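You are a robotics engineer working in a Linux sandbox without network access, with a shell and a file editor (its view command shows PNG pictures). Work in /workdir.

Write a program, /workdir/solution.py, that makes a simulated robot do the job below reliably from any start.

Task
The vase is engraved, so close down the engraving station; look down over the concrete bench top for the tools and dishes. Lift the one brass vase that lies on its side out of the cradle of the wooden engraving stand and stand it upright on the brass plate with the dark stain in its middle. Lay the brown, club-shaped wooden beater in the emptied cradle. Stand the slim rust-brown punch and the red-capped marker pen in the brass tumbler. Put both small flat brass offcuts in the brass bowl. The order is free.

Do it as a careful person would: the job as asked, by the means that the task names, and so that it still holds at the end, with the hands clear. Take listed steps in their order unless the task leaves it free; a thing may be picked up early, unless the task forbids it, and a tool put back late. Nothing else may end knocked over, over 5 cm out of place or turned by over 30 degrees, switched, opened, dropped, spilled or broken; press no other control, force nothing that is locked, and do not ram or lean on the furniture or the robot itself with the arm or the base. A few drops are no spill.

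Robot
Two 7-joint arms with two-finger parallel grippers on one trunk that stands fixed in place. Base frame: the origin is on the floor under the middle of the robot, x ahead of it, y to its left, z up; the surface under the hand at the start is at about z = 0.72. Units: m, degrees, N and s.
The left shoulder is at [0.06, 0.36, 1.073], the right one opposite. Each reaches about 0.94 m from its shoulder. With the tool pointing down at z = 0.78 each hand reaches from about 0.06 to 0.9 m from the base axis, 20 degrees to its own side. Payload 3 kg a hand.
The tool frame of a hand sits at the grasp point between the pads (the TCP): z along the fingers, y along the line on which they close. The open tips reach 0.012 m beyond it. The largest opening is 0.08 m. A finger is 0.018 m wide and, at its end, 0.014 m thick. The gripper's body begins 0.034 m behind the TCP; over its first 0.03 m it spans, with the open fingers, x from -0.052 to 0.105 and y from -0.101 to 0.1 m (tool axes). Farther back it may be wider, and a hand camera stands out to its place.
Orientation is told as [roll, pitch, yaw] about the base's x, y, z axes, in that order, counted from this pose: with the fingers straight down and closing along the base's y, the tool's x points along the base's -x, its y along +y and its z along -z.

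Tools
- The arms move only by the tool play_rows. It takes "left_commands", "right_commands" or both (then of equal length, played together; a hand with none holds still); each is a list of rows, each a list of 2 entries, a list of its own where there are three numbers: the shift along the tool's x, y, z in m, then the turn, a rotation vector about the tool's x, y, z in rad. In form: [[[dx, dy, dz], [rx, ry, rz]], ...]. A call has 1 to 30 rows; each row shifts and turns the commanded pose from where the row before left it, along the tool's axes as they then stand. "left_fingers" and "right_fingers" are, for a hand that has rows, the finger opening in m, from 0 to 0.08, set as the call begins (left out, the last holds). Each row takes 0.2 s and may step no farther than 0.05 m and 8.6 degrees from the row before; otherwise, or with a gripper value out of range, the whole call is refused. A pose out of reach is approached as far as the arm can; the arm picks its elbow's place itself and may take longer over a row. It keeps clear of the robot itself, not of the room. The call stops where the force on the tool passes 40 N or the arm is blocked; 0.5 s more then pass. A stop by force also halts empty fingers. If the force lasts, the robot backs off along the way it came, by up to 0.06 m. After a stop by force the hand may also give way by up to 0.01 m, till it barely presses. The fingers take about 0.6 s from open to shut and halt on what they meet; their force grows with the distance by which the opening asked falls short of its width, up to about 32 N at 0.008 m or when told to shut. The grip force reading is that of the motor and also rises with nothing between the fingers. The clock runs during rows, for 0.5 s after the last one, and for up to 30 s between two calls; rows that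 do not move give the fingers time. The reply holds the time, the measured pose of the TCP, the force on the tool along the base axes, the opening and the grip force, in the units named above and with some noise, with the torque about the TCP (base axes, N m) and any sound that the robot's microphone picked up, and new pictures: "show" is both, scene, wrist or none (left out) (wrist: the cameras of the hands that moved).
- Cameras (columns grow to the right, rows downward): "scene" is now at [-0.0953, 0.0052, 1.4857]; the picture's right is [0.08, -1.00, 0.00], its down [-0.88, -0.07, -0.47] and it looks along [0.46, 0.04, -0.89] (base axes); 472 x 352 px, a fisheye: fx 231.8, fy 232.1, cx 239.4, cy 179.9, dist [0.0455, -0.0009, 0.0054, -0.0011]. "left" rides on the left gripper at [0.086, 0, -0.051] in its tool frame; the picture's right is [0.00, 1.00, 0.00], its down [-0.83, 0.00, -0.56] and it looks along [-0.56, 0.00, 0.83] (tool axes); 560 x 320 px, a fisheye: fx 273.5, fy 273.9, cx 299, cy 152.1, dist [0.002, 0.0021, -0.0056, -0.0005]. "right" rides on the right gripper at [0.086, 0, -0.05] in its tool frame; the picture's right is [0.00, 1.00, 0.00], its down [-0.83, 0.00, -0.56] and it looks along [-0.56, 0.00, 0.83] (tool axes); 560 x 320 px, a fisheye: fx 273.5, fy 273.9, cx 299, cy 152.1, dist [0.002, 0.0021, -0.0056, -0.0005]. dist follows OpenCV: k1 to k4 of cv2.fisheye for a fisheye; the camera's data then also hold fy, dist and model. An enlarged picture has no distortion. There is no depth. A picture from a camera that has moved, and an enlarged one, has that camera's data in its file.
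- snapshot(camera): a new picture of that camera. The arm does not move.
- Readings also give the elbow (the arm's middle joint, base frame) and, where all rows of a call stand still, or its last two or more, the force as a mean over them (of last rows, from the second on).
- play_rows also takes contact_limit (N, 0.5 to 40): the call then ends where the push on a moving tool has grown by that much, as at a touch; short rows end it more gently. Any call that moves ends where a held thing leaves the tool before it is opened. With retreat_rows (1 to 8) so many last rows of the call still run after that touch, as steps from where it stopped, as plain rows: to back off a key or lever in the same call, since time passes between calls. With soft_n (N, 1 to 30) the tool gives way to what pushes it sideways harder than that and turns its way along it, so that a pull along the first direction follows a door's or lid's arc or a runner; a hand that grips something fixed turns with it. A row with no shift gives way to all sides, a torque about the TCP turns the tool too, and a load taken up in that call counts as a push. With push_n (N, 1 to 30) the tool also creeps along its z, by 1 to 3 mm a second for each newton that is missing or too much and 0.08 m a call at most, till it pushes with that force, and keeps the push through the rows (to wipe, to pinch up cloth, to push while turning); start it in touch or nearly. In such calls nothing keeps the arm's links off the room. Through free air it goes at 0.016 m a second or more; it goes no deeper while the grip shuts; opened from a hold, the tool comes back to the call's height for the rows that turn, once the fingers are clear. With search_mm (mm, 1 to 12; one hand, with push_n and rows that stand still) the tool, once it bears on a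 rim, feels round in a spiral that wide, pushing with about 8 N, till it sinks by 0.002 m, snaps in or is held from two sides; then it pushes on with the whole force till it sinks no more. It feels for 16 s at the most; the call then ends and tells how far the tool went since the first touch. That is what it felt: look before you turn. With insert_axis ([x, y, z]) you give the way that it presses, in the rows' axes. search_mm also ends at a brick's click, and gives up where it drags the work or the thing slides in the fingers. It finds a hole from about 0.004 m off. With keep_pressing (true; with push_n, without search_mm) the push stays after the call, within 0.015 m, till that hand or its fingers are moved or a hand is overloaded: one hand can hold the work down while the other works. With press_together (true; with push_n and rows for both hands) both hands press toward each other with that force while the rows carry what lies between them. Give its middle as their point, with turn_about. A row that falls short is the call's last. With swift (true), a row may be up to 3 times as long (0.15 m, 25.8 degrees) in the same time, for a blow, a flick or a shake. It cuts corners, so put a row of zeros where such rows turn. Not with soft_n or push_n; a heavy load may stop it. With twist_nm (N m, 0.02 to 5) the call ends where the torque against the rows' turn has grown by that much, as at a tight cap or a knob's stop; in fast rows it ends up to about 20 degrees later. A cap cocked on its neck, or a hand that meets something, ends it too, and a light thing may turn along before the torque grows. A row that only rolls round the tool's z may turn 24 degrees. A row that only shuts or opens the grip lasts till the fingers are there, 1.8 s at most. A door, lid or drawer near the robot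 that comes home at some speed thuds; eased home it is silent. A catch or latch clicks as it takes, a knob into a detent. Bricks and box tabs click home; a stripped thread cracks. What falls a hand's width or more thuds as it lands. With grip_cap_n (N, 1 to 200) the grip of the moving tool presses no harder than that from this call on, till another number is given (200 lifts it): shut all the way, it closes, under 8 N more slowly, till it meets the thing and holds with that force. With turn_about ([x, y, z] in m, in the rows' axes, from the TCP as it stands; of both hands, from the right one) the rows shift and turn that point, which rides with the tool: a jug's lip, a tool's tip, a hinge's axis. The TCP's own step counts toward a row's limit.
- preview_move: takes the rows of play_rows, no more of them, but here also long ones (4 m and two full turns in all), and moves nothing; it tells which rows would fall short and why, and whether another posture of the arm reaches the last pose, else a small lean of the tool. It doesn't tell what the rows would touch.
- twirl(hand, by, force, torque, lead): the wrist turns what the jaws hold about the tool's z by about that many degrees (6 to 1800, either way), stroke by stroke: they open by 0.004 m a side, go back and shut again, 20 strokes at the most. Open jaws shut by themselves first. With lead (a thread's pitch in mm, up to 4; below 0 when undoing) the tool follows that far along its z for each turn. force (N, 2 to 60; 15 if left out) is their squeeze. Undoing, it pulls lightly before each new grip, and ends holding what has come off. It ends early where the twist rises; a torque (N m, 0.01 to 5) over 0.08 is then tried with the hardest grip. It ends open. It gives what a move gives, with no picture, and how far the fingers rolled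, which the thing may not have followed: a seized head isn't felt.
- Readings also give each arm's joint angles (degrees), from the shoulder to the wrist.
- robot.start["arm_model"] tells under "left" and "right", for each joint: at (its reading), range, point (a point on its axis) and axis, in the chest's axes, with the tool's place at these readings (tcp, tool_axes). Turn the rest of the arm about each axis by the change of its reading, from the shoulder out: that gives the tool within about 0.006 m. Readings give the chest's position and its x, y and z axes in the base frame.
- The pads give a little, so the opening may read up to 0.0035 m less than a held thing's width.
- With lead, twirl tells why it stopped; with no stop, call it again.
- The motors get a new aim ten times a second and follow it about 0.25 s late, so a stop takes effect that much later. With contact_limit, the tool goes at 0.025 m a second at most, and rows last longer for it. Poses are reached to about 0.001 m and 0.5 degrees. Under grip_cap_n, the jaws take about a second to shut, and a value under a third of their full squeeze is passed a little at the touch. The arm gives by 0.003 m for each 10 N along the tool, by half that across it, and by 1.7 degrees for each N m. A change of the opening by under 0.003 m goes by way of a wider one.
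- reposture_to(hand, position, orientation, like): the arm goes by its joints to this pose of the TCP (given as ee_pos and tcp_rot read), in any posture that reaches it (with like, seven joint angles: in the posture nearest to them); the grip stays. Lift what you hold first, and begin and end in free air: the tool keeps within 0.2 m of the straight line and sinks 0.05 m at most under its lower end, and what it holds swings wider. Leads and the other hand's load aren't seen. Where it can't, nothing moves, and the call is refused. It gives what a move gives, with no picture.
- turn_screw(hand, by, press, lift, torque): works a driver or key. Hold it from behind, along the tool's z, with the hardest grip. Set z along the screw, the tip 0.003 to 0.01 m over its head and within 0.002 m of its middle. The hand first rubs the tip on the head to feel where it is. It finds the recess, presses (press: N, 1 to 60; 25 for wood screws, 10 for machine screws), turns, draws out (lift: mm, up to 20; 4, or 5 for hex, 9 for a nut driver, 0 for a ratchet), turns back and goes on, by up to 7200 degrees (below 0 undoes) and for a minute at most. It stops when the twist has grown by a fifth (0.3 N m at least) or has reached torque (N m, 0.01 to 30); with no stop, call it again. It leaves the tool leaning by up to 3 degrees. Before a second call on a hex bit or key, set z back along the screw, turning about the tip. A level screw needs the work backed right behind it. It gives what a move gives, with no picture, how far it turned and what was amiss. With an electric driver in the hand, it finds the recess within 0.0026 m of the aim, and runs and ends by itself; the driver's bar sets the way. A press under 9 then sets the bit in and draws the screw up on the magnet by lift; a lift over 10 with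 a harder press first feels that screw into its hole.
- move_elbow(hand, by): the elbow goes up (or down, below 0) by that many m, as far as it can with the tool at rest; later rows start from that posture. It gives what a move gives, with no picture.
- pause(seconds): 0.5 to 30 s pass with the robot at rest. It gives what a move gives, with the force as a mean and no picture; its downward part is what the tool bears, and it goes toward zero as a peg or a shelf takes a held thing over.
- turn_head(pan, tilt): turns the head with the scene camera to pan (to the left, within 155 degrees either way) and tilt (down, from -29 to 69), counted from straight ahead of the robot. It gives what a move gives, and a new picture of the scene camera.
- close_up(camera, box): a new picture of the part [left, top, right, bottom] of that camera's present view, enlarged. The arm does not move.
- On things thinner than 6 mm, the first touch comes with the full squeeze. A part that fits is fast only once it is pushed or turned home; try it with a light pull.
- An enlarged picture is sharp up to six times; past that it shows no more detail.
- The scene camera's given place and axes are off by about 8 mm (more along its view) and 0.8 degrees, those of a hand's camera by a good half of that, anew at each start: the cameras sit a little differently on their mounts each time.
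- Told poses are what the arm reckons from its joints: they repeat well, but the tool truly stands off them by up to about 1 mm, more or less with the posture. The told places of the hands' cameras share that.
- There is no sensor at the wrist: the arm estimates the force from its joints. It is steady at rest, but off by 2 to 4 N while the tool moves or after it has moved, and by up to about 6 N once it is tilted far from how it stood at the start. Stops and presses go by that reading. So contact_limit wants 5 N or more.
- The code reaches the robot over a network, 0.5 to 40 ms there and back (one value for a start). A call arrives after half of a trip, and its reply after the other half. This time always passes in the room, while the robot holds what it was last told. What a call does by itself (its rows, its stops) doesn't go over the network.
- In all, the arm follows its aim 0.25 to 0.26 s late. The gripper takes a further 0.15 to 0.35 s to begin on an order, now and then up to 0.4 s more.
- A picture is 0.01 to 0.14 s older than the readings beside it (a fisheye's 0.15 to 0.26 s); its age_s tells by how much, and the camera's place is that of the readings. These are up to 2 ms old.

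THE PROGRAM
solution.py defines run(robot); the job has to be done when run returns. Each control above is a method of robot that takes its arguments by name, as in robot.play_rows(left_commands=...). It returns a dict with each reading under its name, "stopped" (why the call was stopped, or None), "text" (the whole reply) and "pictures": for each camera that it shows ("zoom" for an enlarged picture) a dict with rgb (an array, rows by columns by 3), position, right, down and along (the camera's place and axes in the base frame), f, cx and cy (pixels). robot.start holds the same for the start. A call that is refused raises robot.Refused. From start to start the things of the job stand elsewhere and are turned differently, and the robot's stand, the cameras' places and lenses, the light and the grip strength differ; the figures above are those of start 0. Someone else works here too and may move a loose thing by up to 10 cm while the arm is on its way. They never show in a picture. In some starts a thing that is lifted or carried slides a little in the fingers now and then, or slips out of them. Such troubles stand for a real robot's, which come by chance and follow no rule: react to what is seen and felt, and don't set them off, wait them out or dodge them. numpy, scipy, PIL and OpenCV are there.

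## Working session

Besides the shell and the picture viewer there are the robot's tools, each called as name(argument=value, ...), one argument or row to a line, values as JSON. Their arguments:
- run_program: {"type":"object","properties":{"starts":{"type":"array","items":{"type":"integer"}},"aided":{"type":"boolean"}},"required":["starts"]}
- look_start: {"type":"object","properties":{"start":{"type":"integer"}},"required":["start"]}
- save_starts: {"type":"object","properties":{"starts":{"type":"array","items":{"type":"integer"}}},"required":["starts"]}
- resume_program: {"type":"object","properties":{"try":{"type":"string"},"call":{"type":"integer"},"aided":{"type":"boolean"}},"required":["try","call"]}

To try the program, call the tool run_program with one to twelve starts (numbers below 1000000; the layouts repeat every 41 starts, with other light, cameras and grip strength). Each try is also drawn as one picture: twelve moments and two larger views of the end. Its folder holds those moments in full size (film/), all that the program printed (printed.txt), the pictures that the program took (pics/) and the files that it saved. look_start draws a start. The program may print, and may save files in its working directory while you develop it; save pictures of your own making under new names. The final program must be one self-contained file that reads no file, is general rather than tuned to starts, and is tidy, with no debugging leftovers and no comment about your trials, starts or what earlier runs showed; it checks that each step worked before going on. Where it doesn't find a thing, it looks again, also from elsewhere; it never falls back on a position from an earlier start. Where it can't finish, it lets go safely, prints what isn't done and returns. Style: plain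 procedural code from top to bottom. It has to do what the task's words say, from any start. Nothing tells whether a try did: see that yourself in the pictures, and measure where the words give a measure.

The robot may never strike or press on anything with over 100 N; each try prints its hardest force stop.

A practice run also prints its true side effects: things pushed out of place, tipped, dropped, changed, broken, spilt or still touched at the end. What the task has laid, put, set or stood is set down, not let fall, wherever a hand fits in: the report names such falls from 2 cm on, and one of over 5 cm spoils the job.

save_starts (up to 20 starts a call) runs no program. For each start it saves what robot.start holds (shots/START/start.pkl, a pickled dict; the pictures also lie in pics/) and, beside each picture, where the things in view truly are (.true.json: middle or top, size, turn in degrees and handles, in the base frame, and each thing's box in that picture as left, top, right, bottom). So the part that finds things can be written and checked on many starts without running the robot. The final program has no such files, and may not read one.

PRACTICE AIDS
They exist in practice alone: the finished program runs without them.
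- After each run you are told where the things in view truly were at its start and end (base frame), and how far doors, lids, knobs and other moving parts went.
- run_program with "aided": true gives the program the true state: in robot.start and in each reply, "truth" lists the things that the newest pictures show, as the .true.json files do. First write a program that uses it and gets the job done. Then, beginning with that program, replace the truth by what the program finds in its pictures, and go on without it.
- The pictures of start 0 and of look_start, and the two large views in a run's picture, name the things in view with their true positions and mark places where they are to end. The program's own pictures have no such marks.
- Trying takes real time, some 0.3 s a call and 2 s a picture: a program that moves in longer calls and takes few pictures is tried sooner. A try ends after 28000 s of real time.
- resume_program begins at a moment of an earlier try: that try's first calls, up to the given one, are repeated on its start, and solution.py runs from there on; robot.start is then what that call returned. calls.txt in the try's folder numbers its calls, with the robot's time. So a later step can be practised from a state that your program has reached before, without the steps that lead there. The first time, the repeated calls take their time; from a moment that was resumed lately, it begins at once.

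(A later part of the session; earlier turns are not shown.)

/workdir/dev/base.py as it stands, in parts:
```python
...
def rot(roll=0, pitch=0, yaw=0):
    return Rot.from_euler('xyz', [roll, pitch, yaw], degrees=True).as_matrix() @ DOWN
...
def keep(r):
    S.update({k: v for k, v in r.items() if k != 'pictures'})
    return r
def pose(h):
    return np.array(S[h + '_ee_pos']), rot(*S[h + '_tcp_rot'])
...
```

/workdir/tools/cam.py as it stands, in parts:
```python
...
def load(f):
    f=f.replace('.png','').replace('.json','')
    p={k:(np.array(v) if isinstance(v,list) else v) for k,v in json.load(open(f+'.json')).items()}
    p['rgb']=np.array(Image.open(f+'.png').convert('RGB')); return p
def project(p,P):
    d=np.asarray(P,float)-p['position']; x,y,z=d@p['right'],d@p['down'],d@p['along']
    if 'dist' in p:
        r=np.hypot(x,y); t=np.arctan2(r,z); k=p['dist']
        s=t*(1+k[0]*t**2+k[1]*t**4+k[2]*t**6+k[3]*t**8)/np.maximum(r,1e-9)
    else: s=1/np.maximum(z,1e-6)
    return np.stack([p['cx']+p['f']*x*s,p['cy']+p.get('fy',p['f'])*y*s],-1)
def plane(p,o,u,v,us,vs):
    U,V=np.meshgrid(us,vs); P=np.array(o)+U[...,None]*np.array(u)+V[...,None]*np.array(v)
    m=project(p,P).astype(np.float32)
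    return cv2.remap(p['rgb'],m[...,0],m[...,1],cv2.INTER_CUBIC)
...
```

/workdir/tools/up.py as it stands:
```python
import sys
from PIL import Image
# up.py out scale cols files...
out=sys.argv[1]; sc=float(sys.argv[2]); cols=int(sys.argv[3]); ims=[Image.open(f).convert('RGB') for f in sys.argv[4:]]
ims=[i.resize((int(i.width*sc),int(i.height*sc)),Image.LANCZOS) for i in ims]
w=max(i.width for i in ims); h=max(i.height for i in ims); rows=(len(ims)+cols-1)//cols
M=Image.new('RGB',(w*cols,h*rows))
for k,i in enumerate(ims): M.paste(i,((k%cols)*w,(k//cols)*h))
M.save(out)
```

View /tmp/a.png

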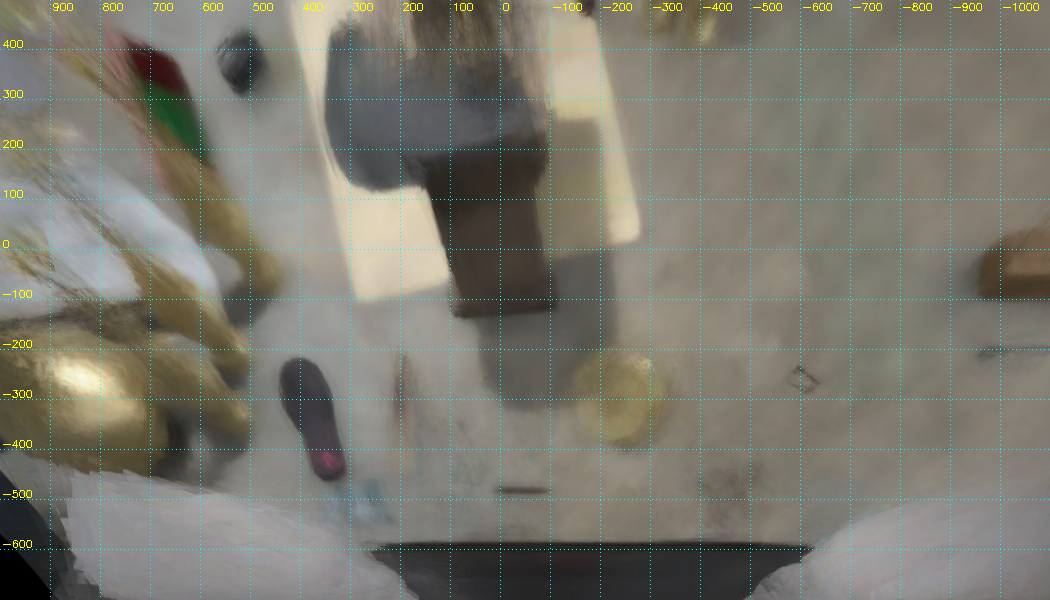

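```bash
cd /workdir
cat > dev/e4.py <<'E'
def both(robot, L, Rr, show=None):
    rows = {}
    for h, (p, R) in (('left', L), ('right', Rr)):
        p0, R0 = pose(h); rv = Rot.from_matrix(R0.T @ R).as_rotvec(); n = 16; out = []
        for i in range(n):
            out.append([(R0.T @ (np.array(p) - pose(h)[0]) / n).tolist(), (rv / n).tolist()]); R0 = R0 @ Rot.from_rotvec(rv / n).as_matrix()
        rows[h + '_commands'] = out + [[[0,0,0],[0,0,0]]] * 2
    r = keep(robot.play_rows(**rows, **({'show': show} if show else {})))
    return r
def run(robot):
    keep(robot.start); log = []
    def rec(tag, r):
        for c, p in r['pictures'].items(): log.append((tag, c, p, dict(S)))
    both(robot, ([0.45, 0.30, 1.22], rot(0, 34, 0)), ([0.45, -0.30, 1.22], rot(0, 34, 0)))
    for h in ('left', 'right'):
        rec('A' + h, robot.snapshot(camera=h)); rec('Az' + h, robot.close_up(camera=h, box=[149, 2, 449, 302]))
    both(robot, ([0.33, 0.62, 1.25], rot(0, -3, -72)), ([0.33, -0.62, 1.25], rot(0, -3, 72)))
    for h in ('left', 'right'):
        rec('B' + h, robot.snapshot(camera=h)); rec('Bz' + h, robot.close_up(camera=h, box=[189, 22, 409, 242]))
    rec('H', keep(robot.turn_head(pan=0, tilt=48)))
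    rec('Hz', robot.close_up(camera='scene', box=[139, 70, 339, 270]))
    rec('Hv', robot.close_up(camera='scene', box=[129, 40, 259, 170]))
    pickle.dump((log, robot.start['arm_model']), open('data.pkl', 'wb'))
E
cat dev/base.py dev/e4.py > solution.py
```

```text
(no output)
```

run_program(
  starts=[12,7,20,24,27,13,15,40,8,34],
  aided=true,
)

```text
start 12: the program ran to its end; ended at 10 s after 13 calls; force stops 0; side effects: none; picture: runs/009_start12/film.png
truly, at the start (base frame, m): unfinished brass vase middle [0.827, 0.161, 1.067], turned -77.0 degrees; tarnished brass plate middle [0.52, -0.07, 0.73], turned -90.0 degrees; wooden beater middle [0.574, 0.389, 0.736], turned 177.0 degrees; stand cradle top [0.827, 0.16, 1.03], turned -77.0 degrees; marker pen middle [0.455, 0.275, 0.729], turned 162.0 degrees; brass tumbler middle [0.279, 0.107, 0.768], turned -83.0 degrees; engraving stand middle [0.832, 0.157, 0.889], turned -90.0 degrees; engraving punch middle [0.341, 0.108, 0.724], turned -91.0 degrees; brass offcut middle [0.294, -0.127, 0.724], turned 122.0 degrees; brass bowl middle [0.329, -0.279, 0.745], turned 100.0 degrees; brass offcut middle [0.471, -0.322, 0.724], turned 17.0 degrees; rail nut middle [0.784, 0.08, 1.019], turned to 0.0 degrees (shut 0.0, open 1440.0)
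truly, at the end (base frame, m): unfinished brass vase middle [0.827, 0.161, 1.067], turned -77.0 degrees; tarnished brass plate middle [0.52, -0.07, 0.73], turned -90.0 degrees; wooden beater middle [0.574, 0.389, 0.736], turned 177.0 degrees; stand cradle top [0.827, 0.16, 1.03], turned -77.0 degrees; marker pen middle [0.455, 0.275, 0.729], turned 162.0 degrees; brass tumbler middle [0.279, 0.107, 0.768], turned -83.0 degrees; engraving stand middle [0.832, 0.157, 0.889], turned -90.0 degrees; engraving punch middle [0.341, 0.108, 0.724], turned -91.0 degrees; brass offcut middle [0.294, -0.127, 0.724], turned 122.0 degrees; brass bowl middle [0.329, -0.279, 0.745], turned 100.0 degrees; brass offcut middle [0.471, -0.322, 0.724], turned 17.0 degrees; finished brass vase middle [0.487, 0.681, 0.878], turned -65.0 degrees
truly, parts that move: rail nut turns from 0 (shut) to 1440 (open) degrees: 0 at the start, 0 to 0 on the way, 0 at the end

start 7: the program ran to its end; ended at 10 s after 13 calls; force stops 0; side effects: none; picture: runs/009_start7/film.png
truly, at the start (base frame, m): unfinished brass vase middle [0.777, 0.111, 1.067], turned -77.0 degrees; tarnished brass plate middle [0.47, -0.12, 0.73], turned -90.0 degrees; wooden beater middle [0.452, 0.318, 0.736], turned -170.0 degrees; stand cradle top [0.777, 0.11, 1.03], turned -77.0 degrees; marker pen middle [0.259, 0.194, 0.729], turned 49.0 degrees; brass tumbler middle [0.367, 0.05, 0.768], turned -18.0 degrees; engraving stand middle [0.782, 0.107, 0.889], turned -90.0 degrees; engraving punch middle [0.291, 0.058, 0.724], turned -91.0 degrees; brass offcut middle [0.453, -0.275, 0.724], turned -43.0 degrees; brass bowl middle [0.35, -0.483, 0.745], turned -58.0 degrees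; brass offcut middle [0.432, -0.349, 0.724], turned 103.0 degrees; rail nut middle [0.734, 0.03, 1.019], turned to 0.0 degrees (shut 0.0, open 1440.0)
truly, at the end (base frame, m): unfinished brass vase middle [0.777, 0.111, 1.067], turned -77.0 degrees; tarnished brass plate middle [0.47, -0.12, 0.73], turned -90.0 degrees; wooden beater middle [0.452, 0.318, 0.736], turned -170.0 degrees; stand cradle top [0.777, 0.11, 1.03], turned -77.0 degrees; marker pen middle [0.259, 0.194, 0.729], turned 49.0 degrees; brass tumbler middle [0.367, 0.05, 0.768], turned -18.0 degrees; engraving stand middle [0.782, 0.107, 0.889], turned -90.0 degrees; engraving punch middle [0.291, 0.058, 0.724], turned -91.0 degrees; brass offcut middle [0.453, -0.275, 0.724], turned -43.0 degrees; brass bowl middle [0.35, -0.483, 0.745], turned -58.0 degrees; brass offcut middle [0.432, -0.349, 0.724], turned 103.0 degrees; finished brass vase middle [0.437, 0.631, 0.878], turned -65.0 degrees
truly, parts that move: rail nut turns from 0 (shut) to 1440 (open) degrees: 0 at the start, 0 to 0 on the way, 0 at the end

start 20: the program ran to its end; ended at 9 s after 13 calls; force stops 0; side effects: none; picture: runs/009_start20/film.png
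truly, at the start (base frame, m): unfinished brass vase middle [0.777, 0.11, 1.067], turned -77.0 degrees; tarnished brass plate middle [0.536, -0.191, 0.73], turned -86.0 degrees; wooden beater middle [0.493, 0.207, 0.736], turned -96.0 degrees; stand cradle top [0.777, 0.11, 1.03], turned -77.0 degrees; marker pen middle [0.277, 0.197, 0.729], turned 59.0 degrees; brass tumbler middle [0.38, 0.177, 0.768], turned -88.0 degrees; engraving stand middle [0.782, 0.107, 0.889], turned -90.0 degrees; engraving punch middle [0.291, 0.057, 0.724], turned -91.0 degrees; brass offcut middle [0.239, -0.152, 0.724], turned 15.0 degrees; brass bowl middle [0.246, -0.296, 0.745], turned 28.0 degrees; brass offcut middle [0.404, -0.333, 0.724], turned -92.0 degrees; rail nut middle [0.734, 0.03, 1.019], turned to 0.0 degrees (shut 0.0, open 1440.0)
truly, at the end (base frame, m): unfinished brass vase middle [0.777, 0.11, 1.067], turned -77.0 degrees; tarnished brass plate middle [0.536, -0.191, 0.73], turned -86.0 degrees; wooden beater middle [0.493, 0.207, 0.736], turned -96.0 degrees; stand cradle top [0.777, 0.11, 1.03], turned -77.0 degrees; marker pen middle [0.277, 0.197, 0.729], turned 59.0 degrees; brass tumbler middle [0.38, 0.177, 0.768], turned -88.0 degrees; engraving stand middle [0.782, 0.107, 0.889], turned -90.0 degrees; engraving punch middle [0.291, 0.057, 0.724], turned -91.0 degrees; brass offcut middle [0.239, -0.152, 0.724], turned 15.0 degrees; brass bowl middle [0.246, -0.296, 0.745], turned 28.0 degrees; brass offcut middle [0.404, -0.333, 0.724], turned -92.0 degrees; finished brass vase middle [0.437, 0.631, 0.878], turned -65.0 degrees
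truly, parts that move: rail nut turns from 0 (shut) to 1440 (open) degrees: 0 at the start, 0 to 0 on the way, 0 at the end

start 24: the program ran to its end; ended at 10 s after 13 calls; force stops 0; side effects: none; picture: runs/009_start24/film.png
truly, at the start (base frame, m): unfinished brass vase middle [0.827, 0.06, 1.067], turned -77.0 degrees; tarnished brass plate middle [0.501, -0.257, 0.73], turned -103.0 degrees; wooden beater middle [0.667, 0.331, 0.736], turned -95.0 degrees; stand cradle top [0.827, 0.06, 1.03], turned -77.0 degrees; marker pen middle [0.501, 0.087, 0.729], turned 57.0 degrees; brass tumbler middle [0.381, 0.146, 0.768], turned 90.0 degrees; engraving stand middle [0.832, 0.057, 0.889], turned -90.0 degrees; engraving punch middle [0.341, 0.007, 0.724], turned -91.0 degrees; brass offcut middle [0.278, -0.158, 0.724], turned 174.0 degrees; brass bowl middle [0.301, -0.35, 0.745], turned 79.0 degrees; brass offcut middle [0.32, -0.492, 0.724], turned 97.0 degrees; rail nut middle [0.784, -0.02, 1.019], turned to 0.0 degrees (shut 0.0, open 1440.0)
truly, at the end (base frame, m): unfinished brass vase middle [0.827, 0.06, 1.067], turned -77.0 degrees; tarnished brass plate middle [0.501, -0.257, 0.73], turned -103.0 degrees; wooden beater middle [0.667, 0.331, 0.736], turned -95.0 degrees; stand cradle top [0.827, 0.06, 1.03], turned -77.0 degrees; marker pen middle [0.501, 0.087, 0.729], turned 57.0 degrees; brass tumbler middle [0.381, 0.146, 0.768], turned 90.0 degrees; engraving stand middle [0.832, 0.057, 0.889], turned -90.0 degrees; engraving punch middle [0.341, 0.007, 0.724], turned -91.0 degrees; brass offcut middle [0.278, -0.158, 0.724], turned 174.0 degrees; brass bowl middle [0.301, -0.35, 0.745], turned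 79.0 degrees; brass offcut middle [0.32, -0.492, 0.724], turned 97.0 degrees; finished brass vase middle [0.487, 0.581, 0.878], turned -65.0 degrees; big brass vase middle [0.447, 0.776, 0.917], turned -75.0 degrees
truly, parts that move: rail nut turns from 0 (shut) to 1440 (open) degrees: 0 at the start, 0 to 0 on the way, 0 at the end

start 27: the program ran to its end; ended at 10 s after 13 calls; force stops 0; side effects: none; picture: runs/009_start27/film.png
truly, at the start (base frame, m): unfinished brass vase middle [0.777, 0.31, 1.067], turned -77.0 degrees; tarnished brass plate middle [0.532, 0.054, 0.73], turned 170.0 degrees; wooden beater middle [0.492, 0.335, 0.736], turned -81.0 degrees; stand cradle top [0.777, 0.31, 1.03], turned -77.0 degrees; marker pen middle [0.334, 0.435, 0.729], turned 6.0 degrees; brass tumbler middle [0.394, 0.35, 0.768], turned -94.0 degrees; engraving stand middle [0.782, 0.307, 0.889], turned -90.0 degrees; engraving punch middle [0.291, 0.257, 0.724], turned -91.0 degrees; brass offcut middle [0.227, 0.142, 0.724], turned -88.0 degrees; brass bowl middle [0.253, -0.062, 0.745], turned -119.0 degrees; brass offcut middle [0.297, -0.28, 0.724], turned 146.0 degrees; rail nut middle [0.734, 0.23, 1.019], turned to 0.0 degrees (shut 0.0, open 1440.0)
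truly, at the end (base frame, m): unfinished brass vase middle [0.777, 0.31, 1.067], turned -77.0 degrees; tarnished brass plate middle [0.532, 0.054, 0.73], turned 170.0 degrees; wooden beater middle [0.492, 0.335, 0.736], turned -81.0 degrees; stand cradle top [0.777, 0.31, 1.03], turned -77.0 degrees; marker pen middle [0.334, 0.435, 0.729], turned 6.0 degrees; brass tumbler middle [0.394, 0.35, 0.768], turned -94.0 degrees; engraving stand middle [0.782, 0.307, 0.889], turned -90.0 degrees; engraving punch middle [0.291, 0.257, 0.724], turned -91.0 degrees; brass offcut middle [0.227, 0.142, 0.724], turned -88.0 degrees; brass bowl middle [0.253, -0.062, 0.745], turned -119.0 degrees; brass offcut middle [0.297, -0.28, 0.724], turned 146.0 degrees
truly, parts that move: rail nut turns from 0 (shut) to 1440 (open) degrees: 0 at the start, 0 to 0 on the way, 0 at the end

start 13: the program ran to its end; ended at 10 s after 13 calls; force stops 0; side effects: none; picture: runs/009_start13/film.png
truly, at the start (base frame, m): unfinished brass vase middle [0.827, -0.04, 1.067], turned -77.0 degrees; tarnished brass plate middle [0.52, -0.27, 0.73], turned -90.0 degrees; wooden beater middle [0.36, 0.138, 0.736], turned 0.0 degrees; stand cradle top [0.827, -0.04, 1.03], turned -77.0 degrees; marker pen middle [0.29, -0.003, 0.729], turned 83.0 degrees; brass tumbler middle [0.479, -0.086, 0.768], turned -107.0 degrees; engraving stand middle [0.832, -0.043, 0.889], turned -90.0 degrees; engraving punch middle [0.341, -0.093, 0.724], turned -91.0 degrees; brass offcut middle [0.349, -0.261, 0.724], turned -167.0 degrees; brass bowl middle [0.349, -0.631, 0.745], turned 40.0 degrees; brass offcut middle [0.406, -0.506, 0.724], turned 38.0 degrees; rail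 nut middle [0.784, -0.12, 1.019], turned to 0.0 degrees (shut 0.0, open 1440.0)
truly, at the end (base frame, m): unfinished brass vase middle [0.827, -0.04, 1.067], turned -77.0 degrees; tarnished brass plate middle [0.52, -0.27, 0.73], turned -90.0 degrees; wooden beater middle [0.36, 0.138, 0.736], turned 0.0 degrees; stand cradle top [0.827, -0.04, 1.03], turned -77.0 degrees; marker pen middle [0.29, -0.003, 0.729], turned 83.0 degrees; brass tumbler middle [0.479, -0.086, 0.768], turned -107.0 degrees; engraving stand middle [0.832, -0.043, 0.889], turned -90.0 degrees; engraving punch middle [0.341, -0.093, 0.724], turned -91.0 degrees; brass offcut middle [0.349, -0.261, 0.724], turned -167.0 degrees; brass bowl middle [0.349, -0.631, 0.745], turned 40.0 degrees; brass offcut middle [0.406, -0.506, 0.724], turned 38.0 degrees; big brass vase middle [0.447, 0.676, 0.917], turned -75.0 degrees
truly, parts that move: rail nut turns from 0 (shut) to 1440 (open) degrees: 0 at the start, 0 to 0 on the way, 0 at the end

start 15: the program ran to its end; ended at 10 s after 13 calls; force stops 0; side effects: none; picture: runs/009_start15/film.png
truly, at the start (base frame, m): unfinished brass vase middle [0.777, 0.41, 1.067], turned -77.0 degrees; tarnished brass plate middle [0.47, 0.18, 0.73], turned -90.0 degrees; wooden beater middle [0.525, 0.581, 0.736], turned 4.0 degrees; stand cradle top [0.777, 0.41, 1.03], turned -77.0 degrees; marker pen middle [0.321, 0.513, 0.729], turned 27.0 degrees; brass tumbler middle [0.408, 0.402, 0.768], turned -129.0 degrees; engraving stand middle [0.782, 0.407, 0.889], turned -90.0 degrees; engraving punch middle [0.291, 0.357, 0.724], turned -91.0 degrees; brass offcut middle [0.227, -0.02, 0.724], turned -124.0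 degrees; brass bowl middle [0.351, -0.19, 0.745], turned -129.0 degrees; brass offcut middle [0.435, 0.035, 0.724], turned -40.0 degrees; rail nut middle [0.734, 0.33, 1.019], turned to 0.0 degrees (shut 0.0, open 1440.0)
truly, at the end (base frame, m): unfinished brass vase middle [0.777, 0.41, 1.067], turned -77.0 degrees; tarnished brass plate middle [0.47, 0.18, 0.73], turned -90.0 degrees; wooden beater middle [0.525, 0.581, 0.736], turned 4.0 degrees; stand cradle top [0.777, 0.41, 1.03], turned -77.0 degrees; marker pen middle [0.321, 0.513, 0.729], turned 27.0 degrees; brass tumbler middle [0.408, 0.402, 0.768], turned -129.0 degrees; engraving stand middle [0.782, 0.407, 0.889], turned -90.0 degrees; engraving punch middle [0.291, 0.357, 0.724], turned -91.0 degrees; brass offcut middle [0.227, -0.02, 0.724], turned -124.0 degrees; brass bowl middle [0.351, -0.19, 0.745], turned -129.0 degrees; brass offcut middle [0.435, 0.035, 0.724], turned -40.0 degrees
truly, parts that move: rail nut turns from 0 (shut) to 1440 (open) degrees: 0 at the start, 0 to 0 on the way, 0 at the end; washer slides from 0 (shut) to 6 (open) mm: -0 at the start, -0 to -0 on the way, -0 at the end

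start 40: the program ran to its end; ended at 10 s after 13 calls; force stops 0; side effects: none; picture: runs/009_start40/film.png
truly, at the start (base frame, m): unfinished brass vase middle [0.777, 0.411, 1.067], turned -77.0 degrees; tarnished brass plate middle [0.474, 0.099, 0.73], turned 9.0 degrees; wooden beater middle [0.352, 0.551, 0.736], turned 175.0 degrees; stand cradle top [0.777, 0.41, 1.03], turned -77.0 degrees; marker pen middle [0.395, 0.32, 0.729], turned 156.0 degrees; brass tumbler middle [0.422, 0.443, 0.768], turned -43.0 degrees; engraving stand middle [0.782, 0.407, 0.889], turned -90.0 degrees; engraving punch middle [0.291, 0.358, 0.724], turned -91.0 degrees; brass offcut middle [0.221, 0.136, 0.724], turned -161.0 degrees; brass bowl middle [0.243, -0.114, 0.745], turned -169.0 degrees; brass offcut middle [0.345, -0.131, 0.724], turned 86.0 degrees; rail nut middle [0.734, 0.33, 1.019], turned to 0.0 degrees (shut 0.0, open 1440.0)
truly, at the end (base frame, m): unfinished brass vase middle [0.777, 0.411, 1.067], turned -77.0 degrees; tarnished brass plate middle [0.474, 0.099, 0.73], turned 9.0 degrees; wooden beater middle [0.352, 0.551, 0.736], turned 175.0 degrees; stand cradle top [0.777, 0.41, 1.03], turned -77.0 degrees; marker pen middle [0.395, 0.32, 0.729], turned 156.0 degrees; brass tumbler middle [0.422, 0.443, 0.768], turned -43.0 degrees; engraving stand middle [0.782, 0.407, 0.889], turned -90.0 degrees; engraving punch middle [0.291, 0.358, 0.724], turned -91.0 degrees; brass offcut middle [0.221, 0.136, 0.724], turned -161.0 degrees; brass bowl middle [0.243, -0.114, 0.745], turned -169.0 degrees; brass offcut middle [0.345, -0.131, 0.724], turned 86.0 degrees
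truly, parts that move: rail nut turns from 0 (shut) to 1440 (open) degrees: 0 at the start, 0 to 0 on the way, 0 at the end

start 8: the program ran to its end; ended at 10 s after 13 calls; force stops 0; side effects: none; picture: runs/009_start8/film.png
truly, at the start (base frame, m): unfinished brass vase middle [0.877, 0.21, 1.067], turned -77.0 degrees; tarnished brass plate middle [0.61, -0.168, 0.73], turned 3.0 degrees; wooden beater middle [0.53, 0.39, 0.736], turned 0.0 degrees; stand cradle top [0.877, 0.21, 1.03], turned -77.0 degrees; marker pen middle [0.487, 0.185, 0.729], turned 175.0 degrees; brass tumbler middle [0.492, 0.282, 0.768], turned 119.0 degrees; engraving stand middle [0.882, 0.207, 0.889], turned -90.0 degrees; engraving punch middle [0.391, 0.157, 0.724], turned -91.0 degrees; brass offcut middle [0.563, 0.11, 0.724], turned 34.0 degrees; brass bowl middle [0.384, -0.24, 0.745], turned -47.0 degrees; brass offcut middle [0.525, -0.362, 0.724], turned -145.0 degrees; rail nut middle [0.834, 0.13, 1.019], turned to 0.0 degrees (shut 0.0, open 1440.0)
truly, at the end (base frame, m): unfinished brass vase middle [0.877, 0.21, 1.067], turned -77.0 degrees; tarnished brass plate middle [0.61, -0.168, 0.73], turned 3.0 degrees; wooden beater middle [0.53, 0.39, 0.736], turned 0.0 degrees; stand cradle top [0.877, 0.21, 1.03], turned -77.0 degrees; marker pen middle [0.487, 0.185, 0.729], turned 175.0 degrees; brass tumbler middle [0.492, 0.282, 0.768], turned 119.0 degrees; engraving stand middle [0.882, 0.207, 0.889], turned -90.0 degrees; engraving punch middle [0.391, 0.157, 0.724], turned -91.0 degrees; brass offcut middle [0.563, 0.11, 0.724], turned 34.0 degrees; brass bowl middle [0.384, -0.24, 0.745], turned -47.0 degrees; brass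 offcut middle [0.525, -0.362, 0.724], turned -145.0 degrees
truly, parts that move: rail nut turns from 0 (shut) to 1440 (open) degrees: 0 at the start, 0 to 0 on the way, 0 at the end

start 34: the program ran to its end; ended at 10 s after 13 calls; force stops 0; side effects: none; picture: runs/009_start34/film.png
truly, at the start (base frame, m): unfinished brass vase middle [0.777, 0.21, 1.067], turned -77.0 degrees; tarnished brass plate middle [0.476, -0.117, 0.73], turned 10.0 degrees; wooden beater middle [0.43, 0.39, 0.736], turned 0.0 degrees; stand cradle top [0.777, 0.21, 1.03], turned -77.0 degrees; marker pen middle [0.379, 0.314, 0.729], turned 0.0 degrees; brass tumbler middle [0.224, 0.274, 0.768], turned -84.0 degrees; engraving stand middle [0.782, 0.207, 0.889], turned -90.0 degrees; engraving punch middle [0.291, 0.157, 0.724], turned -91.0 degrees; brass offcut middle [0.266, -0.117, 0.724], turned 158.0 degrees; brass bowl middle [0.263, -0.273, 0.745], turned -134.0 degrees; brass offcut middle [0.382, -0.39, 0.724], turned 68.0 degrees; rail nut middle [0.734, 0.13, 1.019], turned to 0.0 degrees (shut 0.0, open 1440.0)
truly, at the end (base frame, m): unfinished brass vase middle [0.777, 0.21, 1.067], turned -77.0 degrees; tarnished brass plate middle [0.476, -0.117, 0.73], turned 10.0 degrees; wooden beater middle [0.43, 0.39, 0.736], turned 0.0 degrees; stand cradle top [0.777, 0.21, 1.03], turned -77.0 degrees; marker pen middle [0.379, 0.314, 0.729], turned 0.0 degrees; brass tumbler middle [0.224, 0.274, 0.768], turned -84.0 degrees; engraving stand middle [0.782, 0.207, 0.889], turned -90.0 degrees; engraving punch middle [0.291, 0.157, 0.724], turned -91.0 degrees; brass offcut middle [0.266, -0.117, 0.724], turned 158.0 degrees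; brass bowl middle [0.263, -0.273, 0.745], turned -134.0 degrees; brass offcut middle [0.382, -0.39, 0.724], turned 68.0 degrees; finished brass vase middle [0.437, 0.731, 0.878], turned -65.0 degrees
truly, parts that move: rail nut turns from 0 (shut) to 1440 (open) degrees: 0 at the start, 0 to 0 on the way, 0 at the end
```

```bash
cd /workdir
cd runs/009_start12/pics; ls *.png | tr '\n' ' '; F=($(ls *.png | tail -11)); python3 /workdir/tools/up.py /tmp/a.png 0.62 4 ${F[@]}
```

```text
000_left.png 000_right.png 000_scene.png 002_left.png 003_zoom.png 004_right.png 005_zoom.png 008_left.png 009_zoom.png 010_right.png 011_zoom.png 012_scene.png 013_zoom.png 014_zoom.png 
```

View /tmp/a.png

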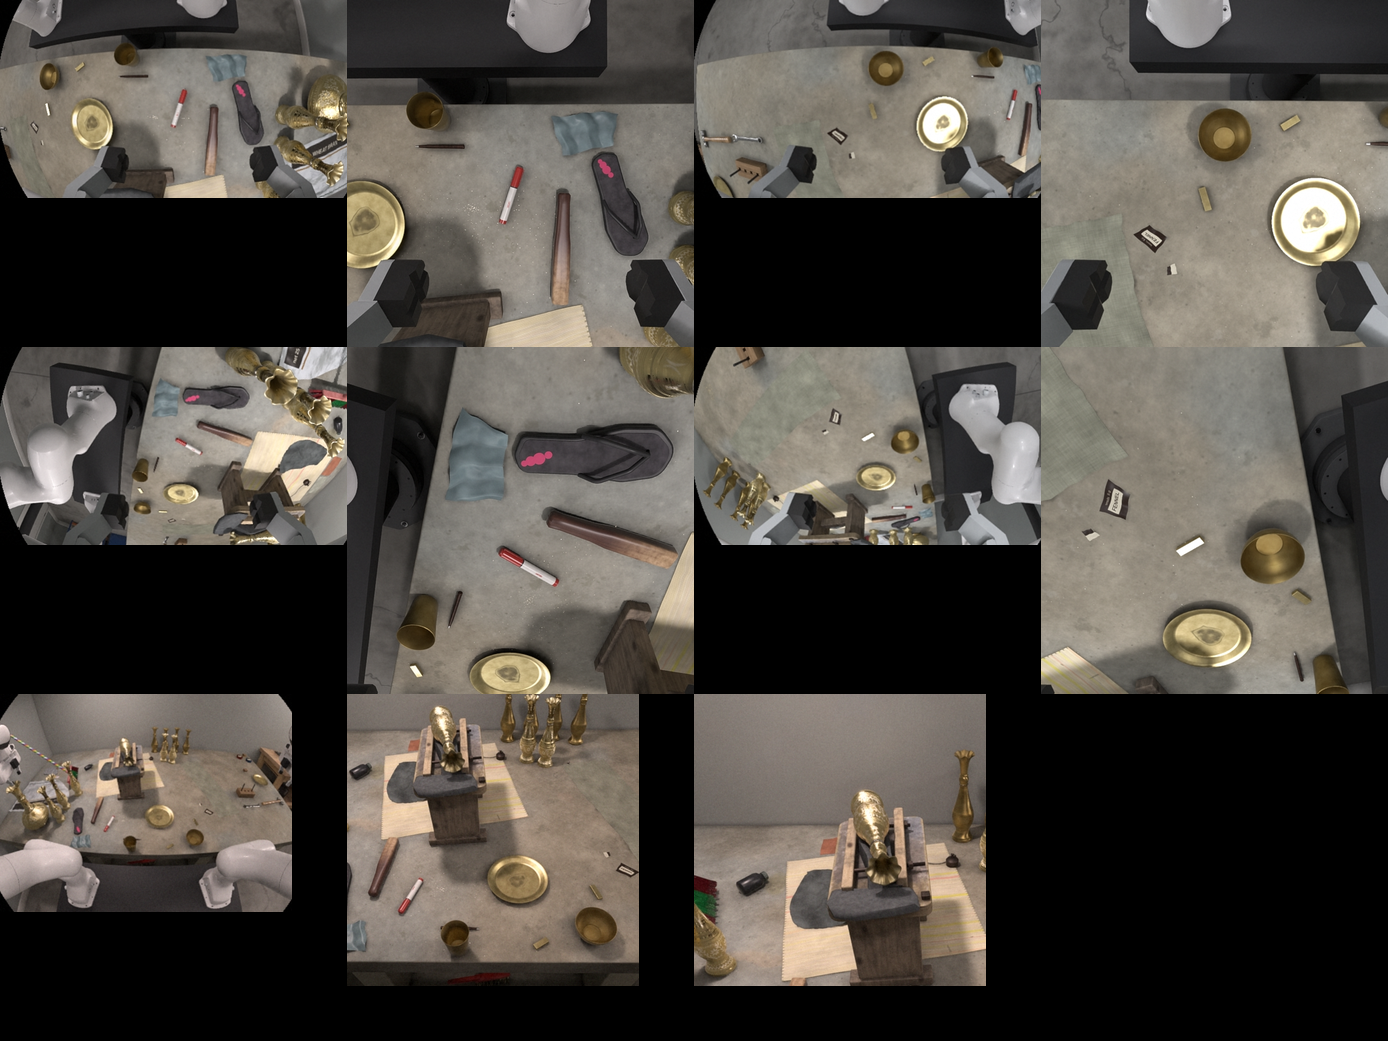

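```bash
cd /workdir; cat > tools/data.py <<'E'
import pickle, json, glob, numpy as np
STARTS=[12,7,20,24,27,13,15,40,8,34]
def truth(s):
    th={}
    for c in ['scene','left','right']:
        for t in json.load(open(f'/workdir/shots/{s%41}/pics/000_{c}.true.json'))['things']:
            k={'unfinished brass vase':'vase','tarnished brass plate':'plate','wooden beater':'beater','marker pen':'pen','brass tumbler':'tumbler','engraving punch':'punch','brass bowl':'bowl','stand cradle':'cradle'}.get(t['name'])
            if t['name']=='brass offcut': k='long offcut' if t['size'][0]>0.05 else 'short offcut'
            if k: th[k]=(np.array(t.get('centre',t.get('top'))),t['yaw']+(90 if k in('vase','punch','cradle') else 0))
    return th
def log(s):
    L,model=pickle.load(open(f'/workdir/runs/009_start{s}/data.pkl','rb'))
    return {t:(c,p,r) for t,c,p,r in L},model
E
cat > /tmp/m.py <<'E'
import sys; sys.path.insert(0,'/workdir/tools')
from cam import *; import data
np.set_printoptions(precision=2,suppress=True,linewidth=200)
H=dict(pen=.729,punch=.725,beater=.745,tumbler=.80,bowl=.76,plate=.735,vase=1.07); H['long offcut']=H['short offcut']=.728
parts={'pen cap':('pen',.03,.06,.005),'pen body':('pen',-.045,.01,.005),'punch':('punch',-.03,.03,.0025),'beater+':('beater',.02,.11,.009),'beater-':('beater',-.11,-.02,.009),'tumbler':('tumbler',-.018,.018,.018),'bowl':('bowl',-.03,.03,.03),'plate':('plate',-.06,.06,.06),'off':('long offcut',-.02,.02,.004),'offs':('short offcut',-.015,.015,.004),'vase':('vase',-.04,.1,.01)}
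out={k:[] for k in parts}; refs=[]
tiles={k:[] for k in H}
for s in data.STARTS:
    L,_=data.log(s); T=data.truth(s)
    for tag in ['Azleft','Azright','Hz']:
        p=L[tag][1]
        us=np.arange(.28,.6,.004); vs=np.arange(-.2,.2,.004)+{'Azleft':.25,'Azright':-.3,'Hz':0}[tag]
        ref=np.median(plane(p,[0,0,.72],[1,0,0],[0,1,0],us,vs).reshape(-1,3),0); refs.append(ref)
        for k,(n,a0,a1,w) in parts.items():
            c,y=T[n]; u=np.array([np.cos(np.radians(y)),np.sin(np.radians(y)),0]); v=np.array([-u[1],u[0],0]); c=np.r_[c[:2],H[n]]
            m=project(p,c); hh,ww=p['rgb'].shape[:2]
            if not(20<m[0]<ww-20 and 20<m[1]<hh*.8): continue
            if tag!='Hz' and k in('pen cap','beater+','off','offs','punch','tumbler','bowl','plate'):
                r={'beater':.15,'plate':.13}.get(n,.085); tiles[n].append(plane(p,c,u,v,np.linspace(-r,r,130),np.linspace(-r,r,130)[32:-32] if n not in('tumbler','bowl','plate') else np.linspace(-r,r,130)))
for n in ['pen','punch','beater','long offcut','short offcut','tumbler','bowl','plate']:
    tiles[n]=np.hstack((tiles[n]*3)[:10])
Image.fromarray(np.vstack([tiles[n] for n in ['pen','punch','beater','long offcut','short offcut','tumbler','bowl','plate']])).save('/tmp/a.png')
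print(np.array(refs).reshape(10,-1))
E
python3 /tmp/m.py
```

```text
[[135. 129. 121. 145. 138. 124. 144. 124. 104.]
 [ 98.  98.  96. 113. 105.  93. 143. 132. 103.]
 [116. 105.  96. 130. 123. 110. 129. 116. 103.]
 [142. 142. 137. 117. 125. 117. 144. 138. 128.]
 [118. 109.  94. 132. 125. 114. 122. 121. 111.]
 [154. 147. 137. 152. 136. 111. 182. 165. 141.]
 [112. 110.  90. 133. 124. 108. 127. 123. 110.]
 [131. 120.  93. 135. 127. 113. 130. 124. 111.]
 [137. 129. 120. 132. 125. 112. 136. 128. 120.]
 [ 96.  92.  89. 131. 125. 115. 149. 139. 125.]]
```

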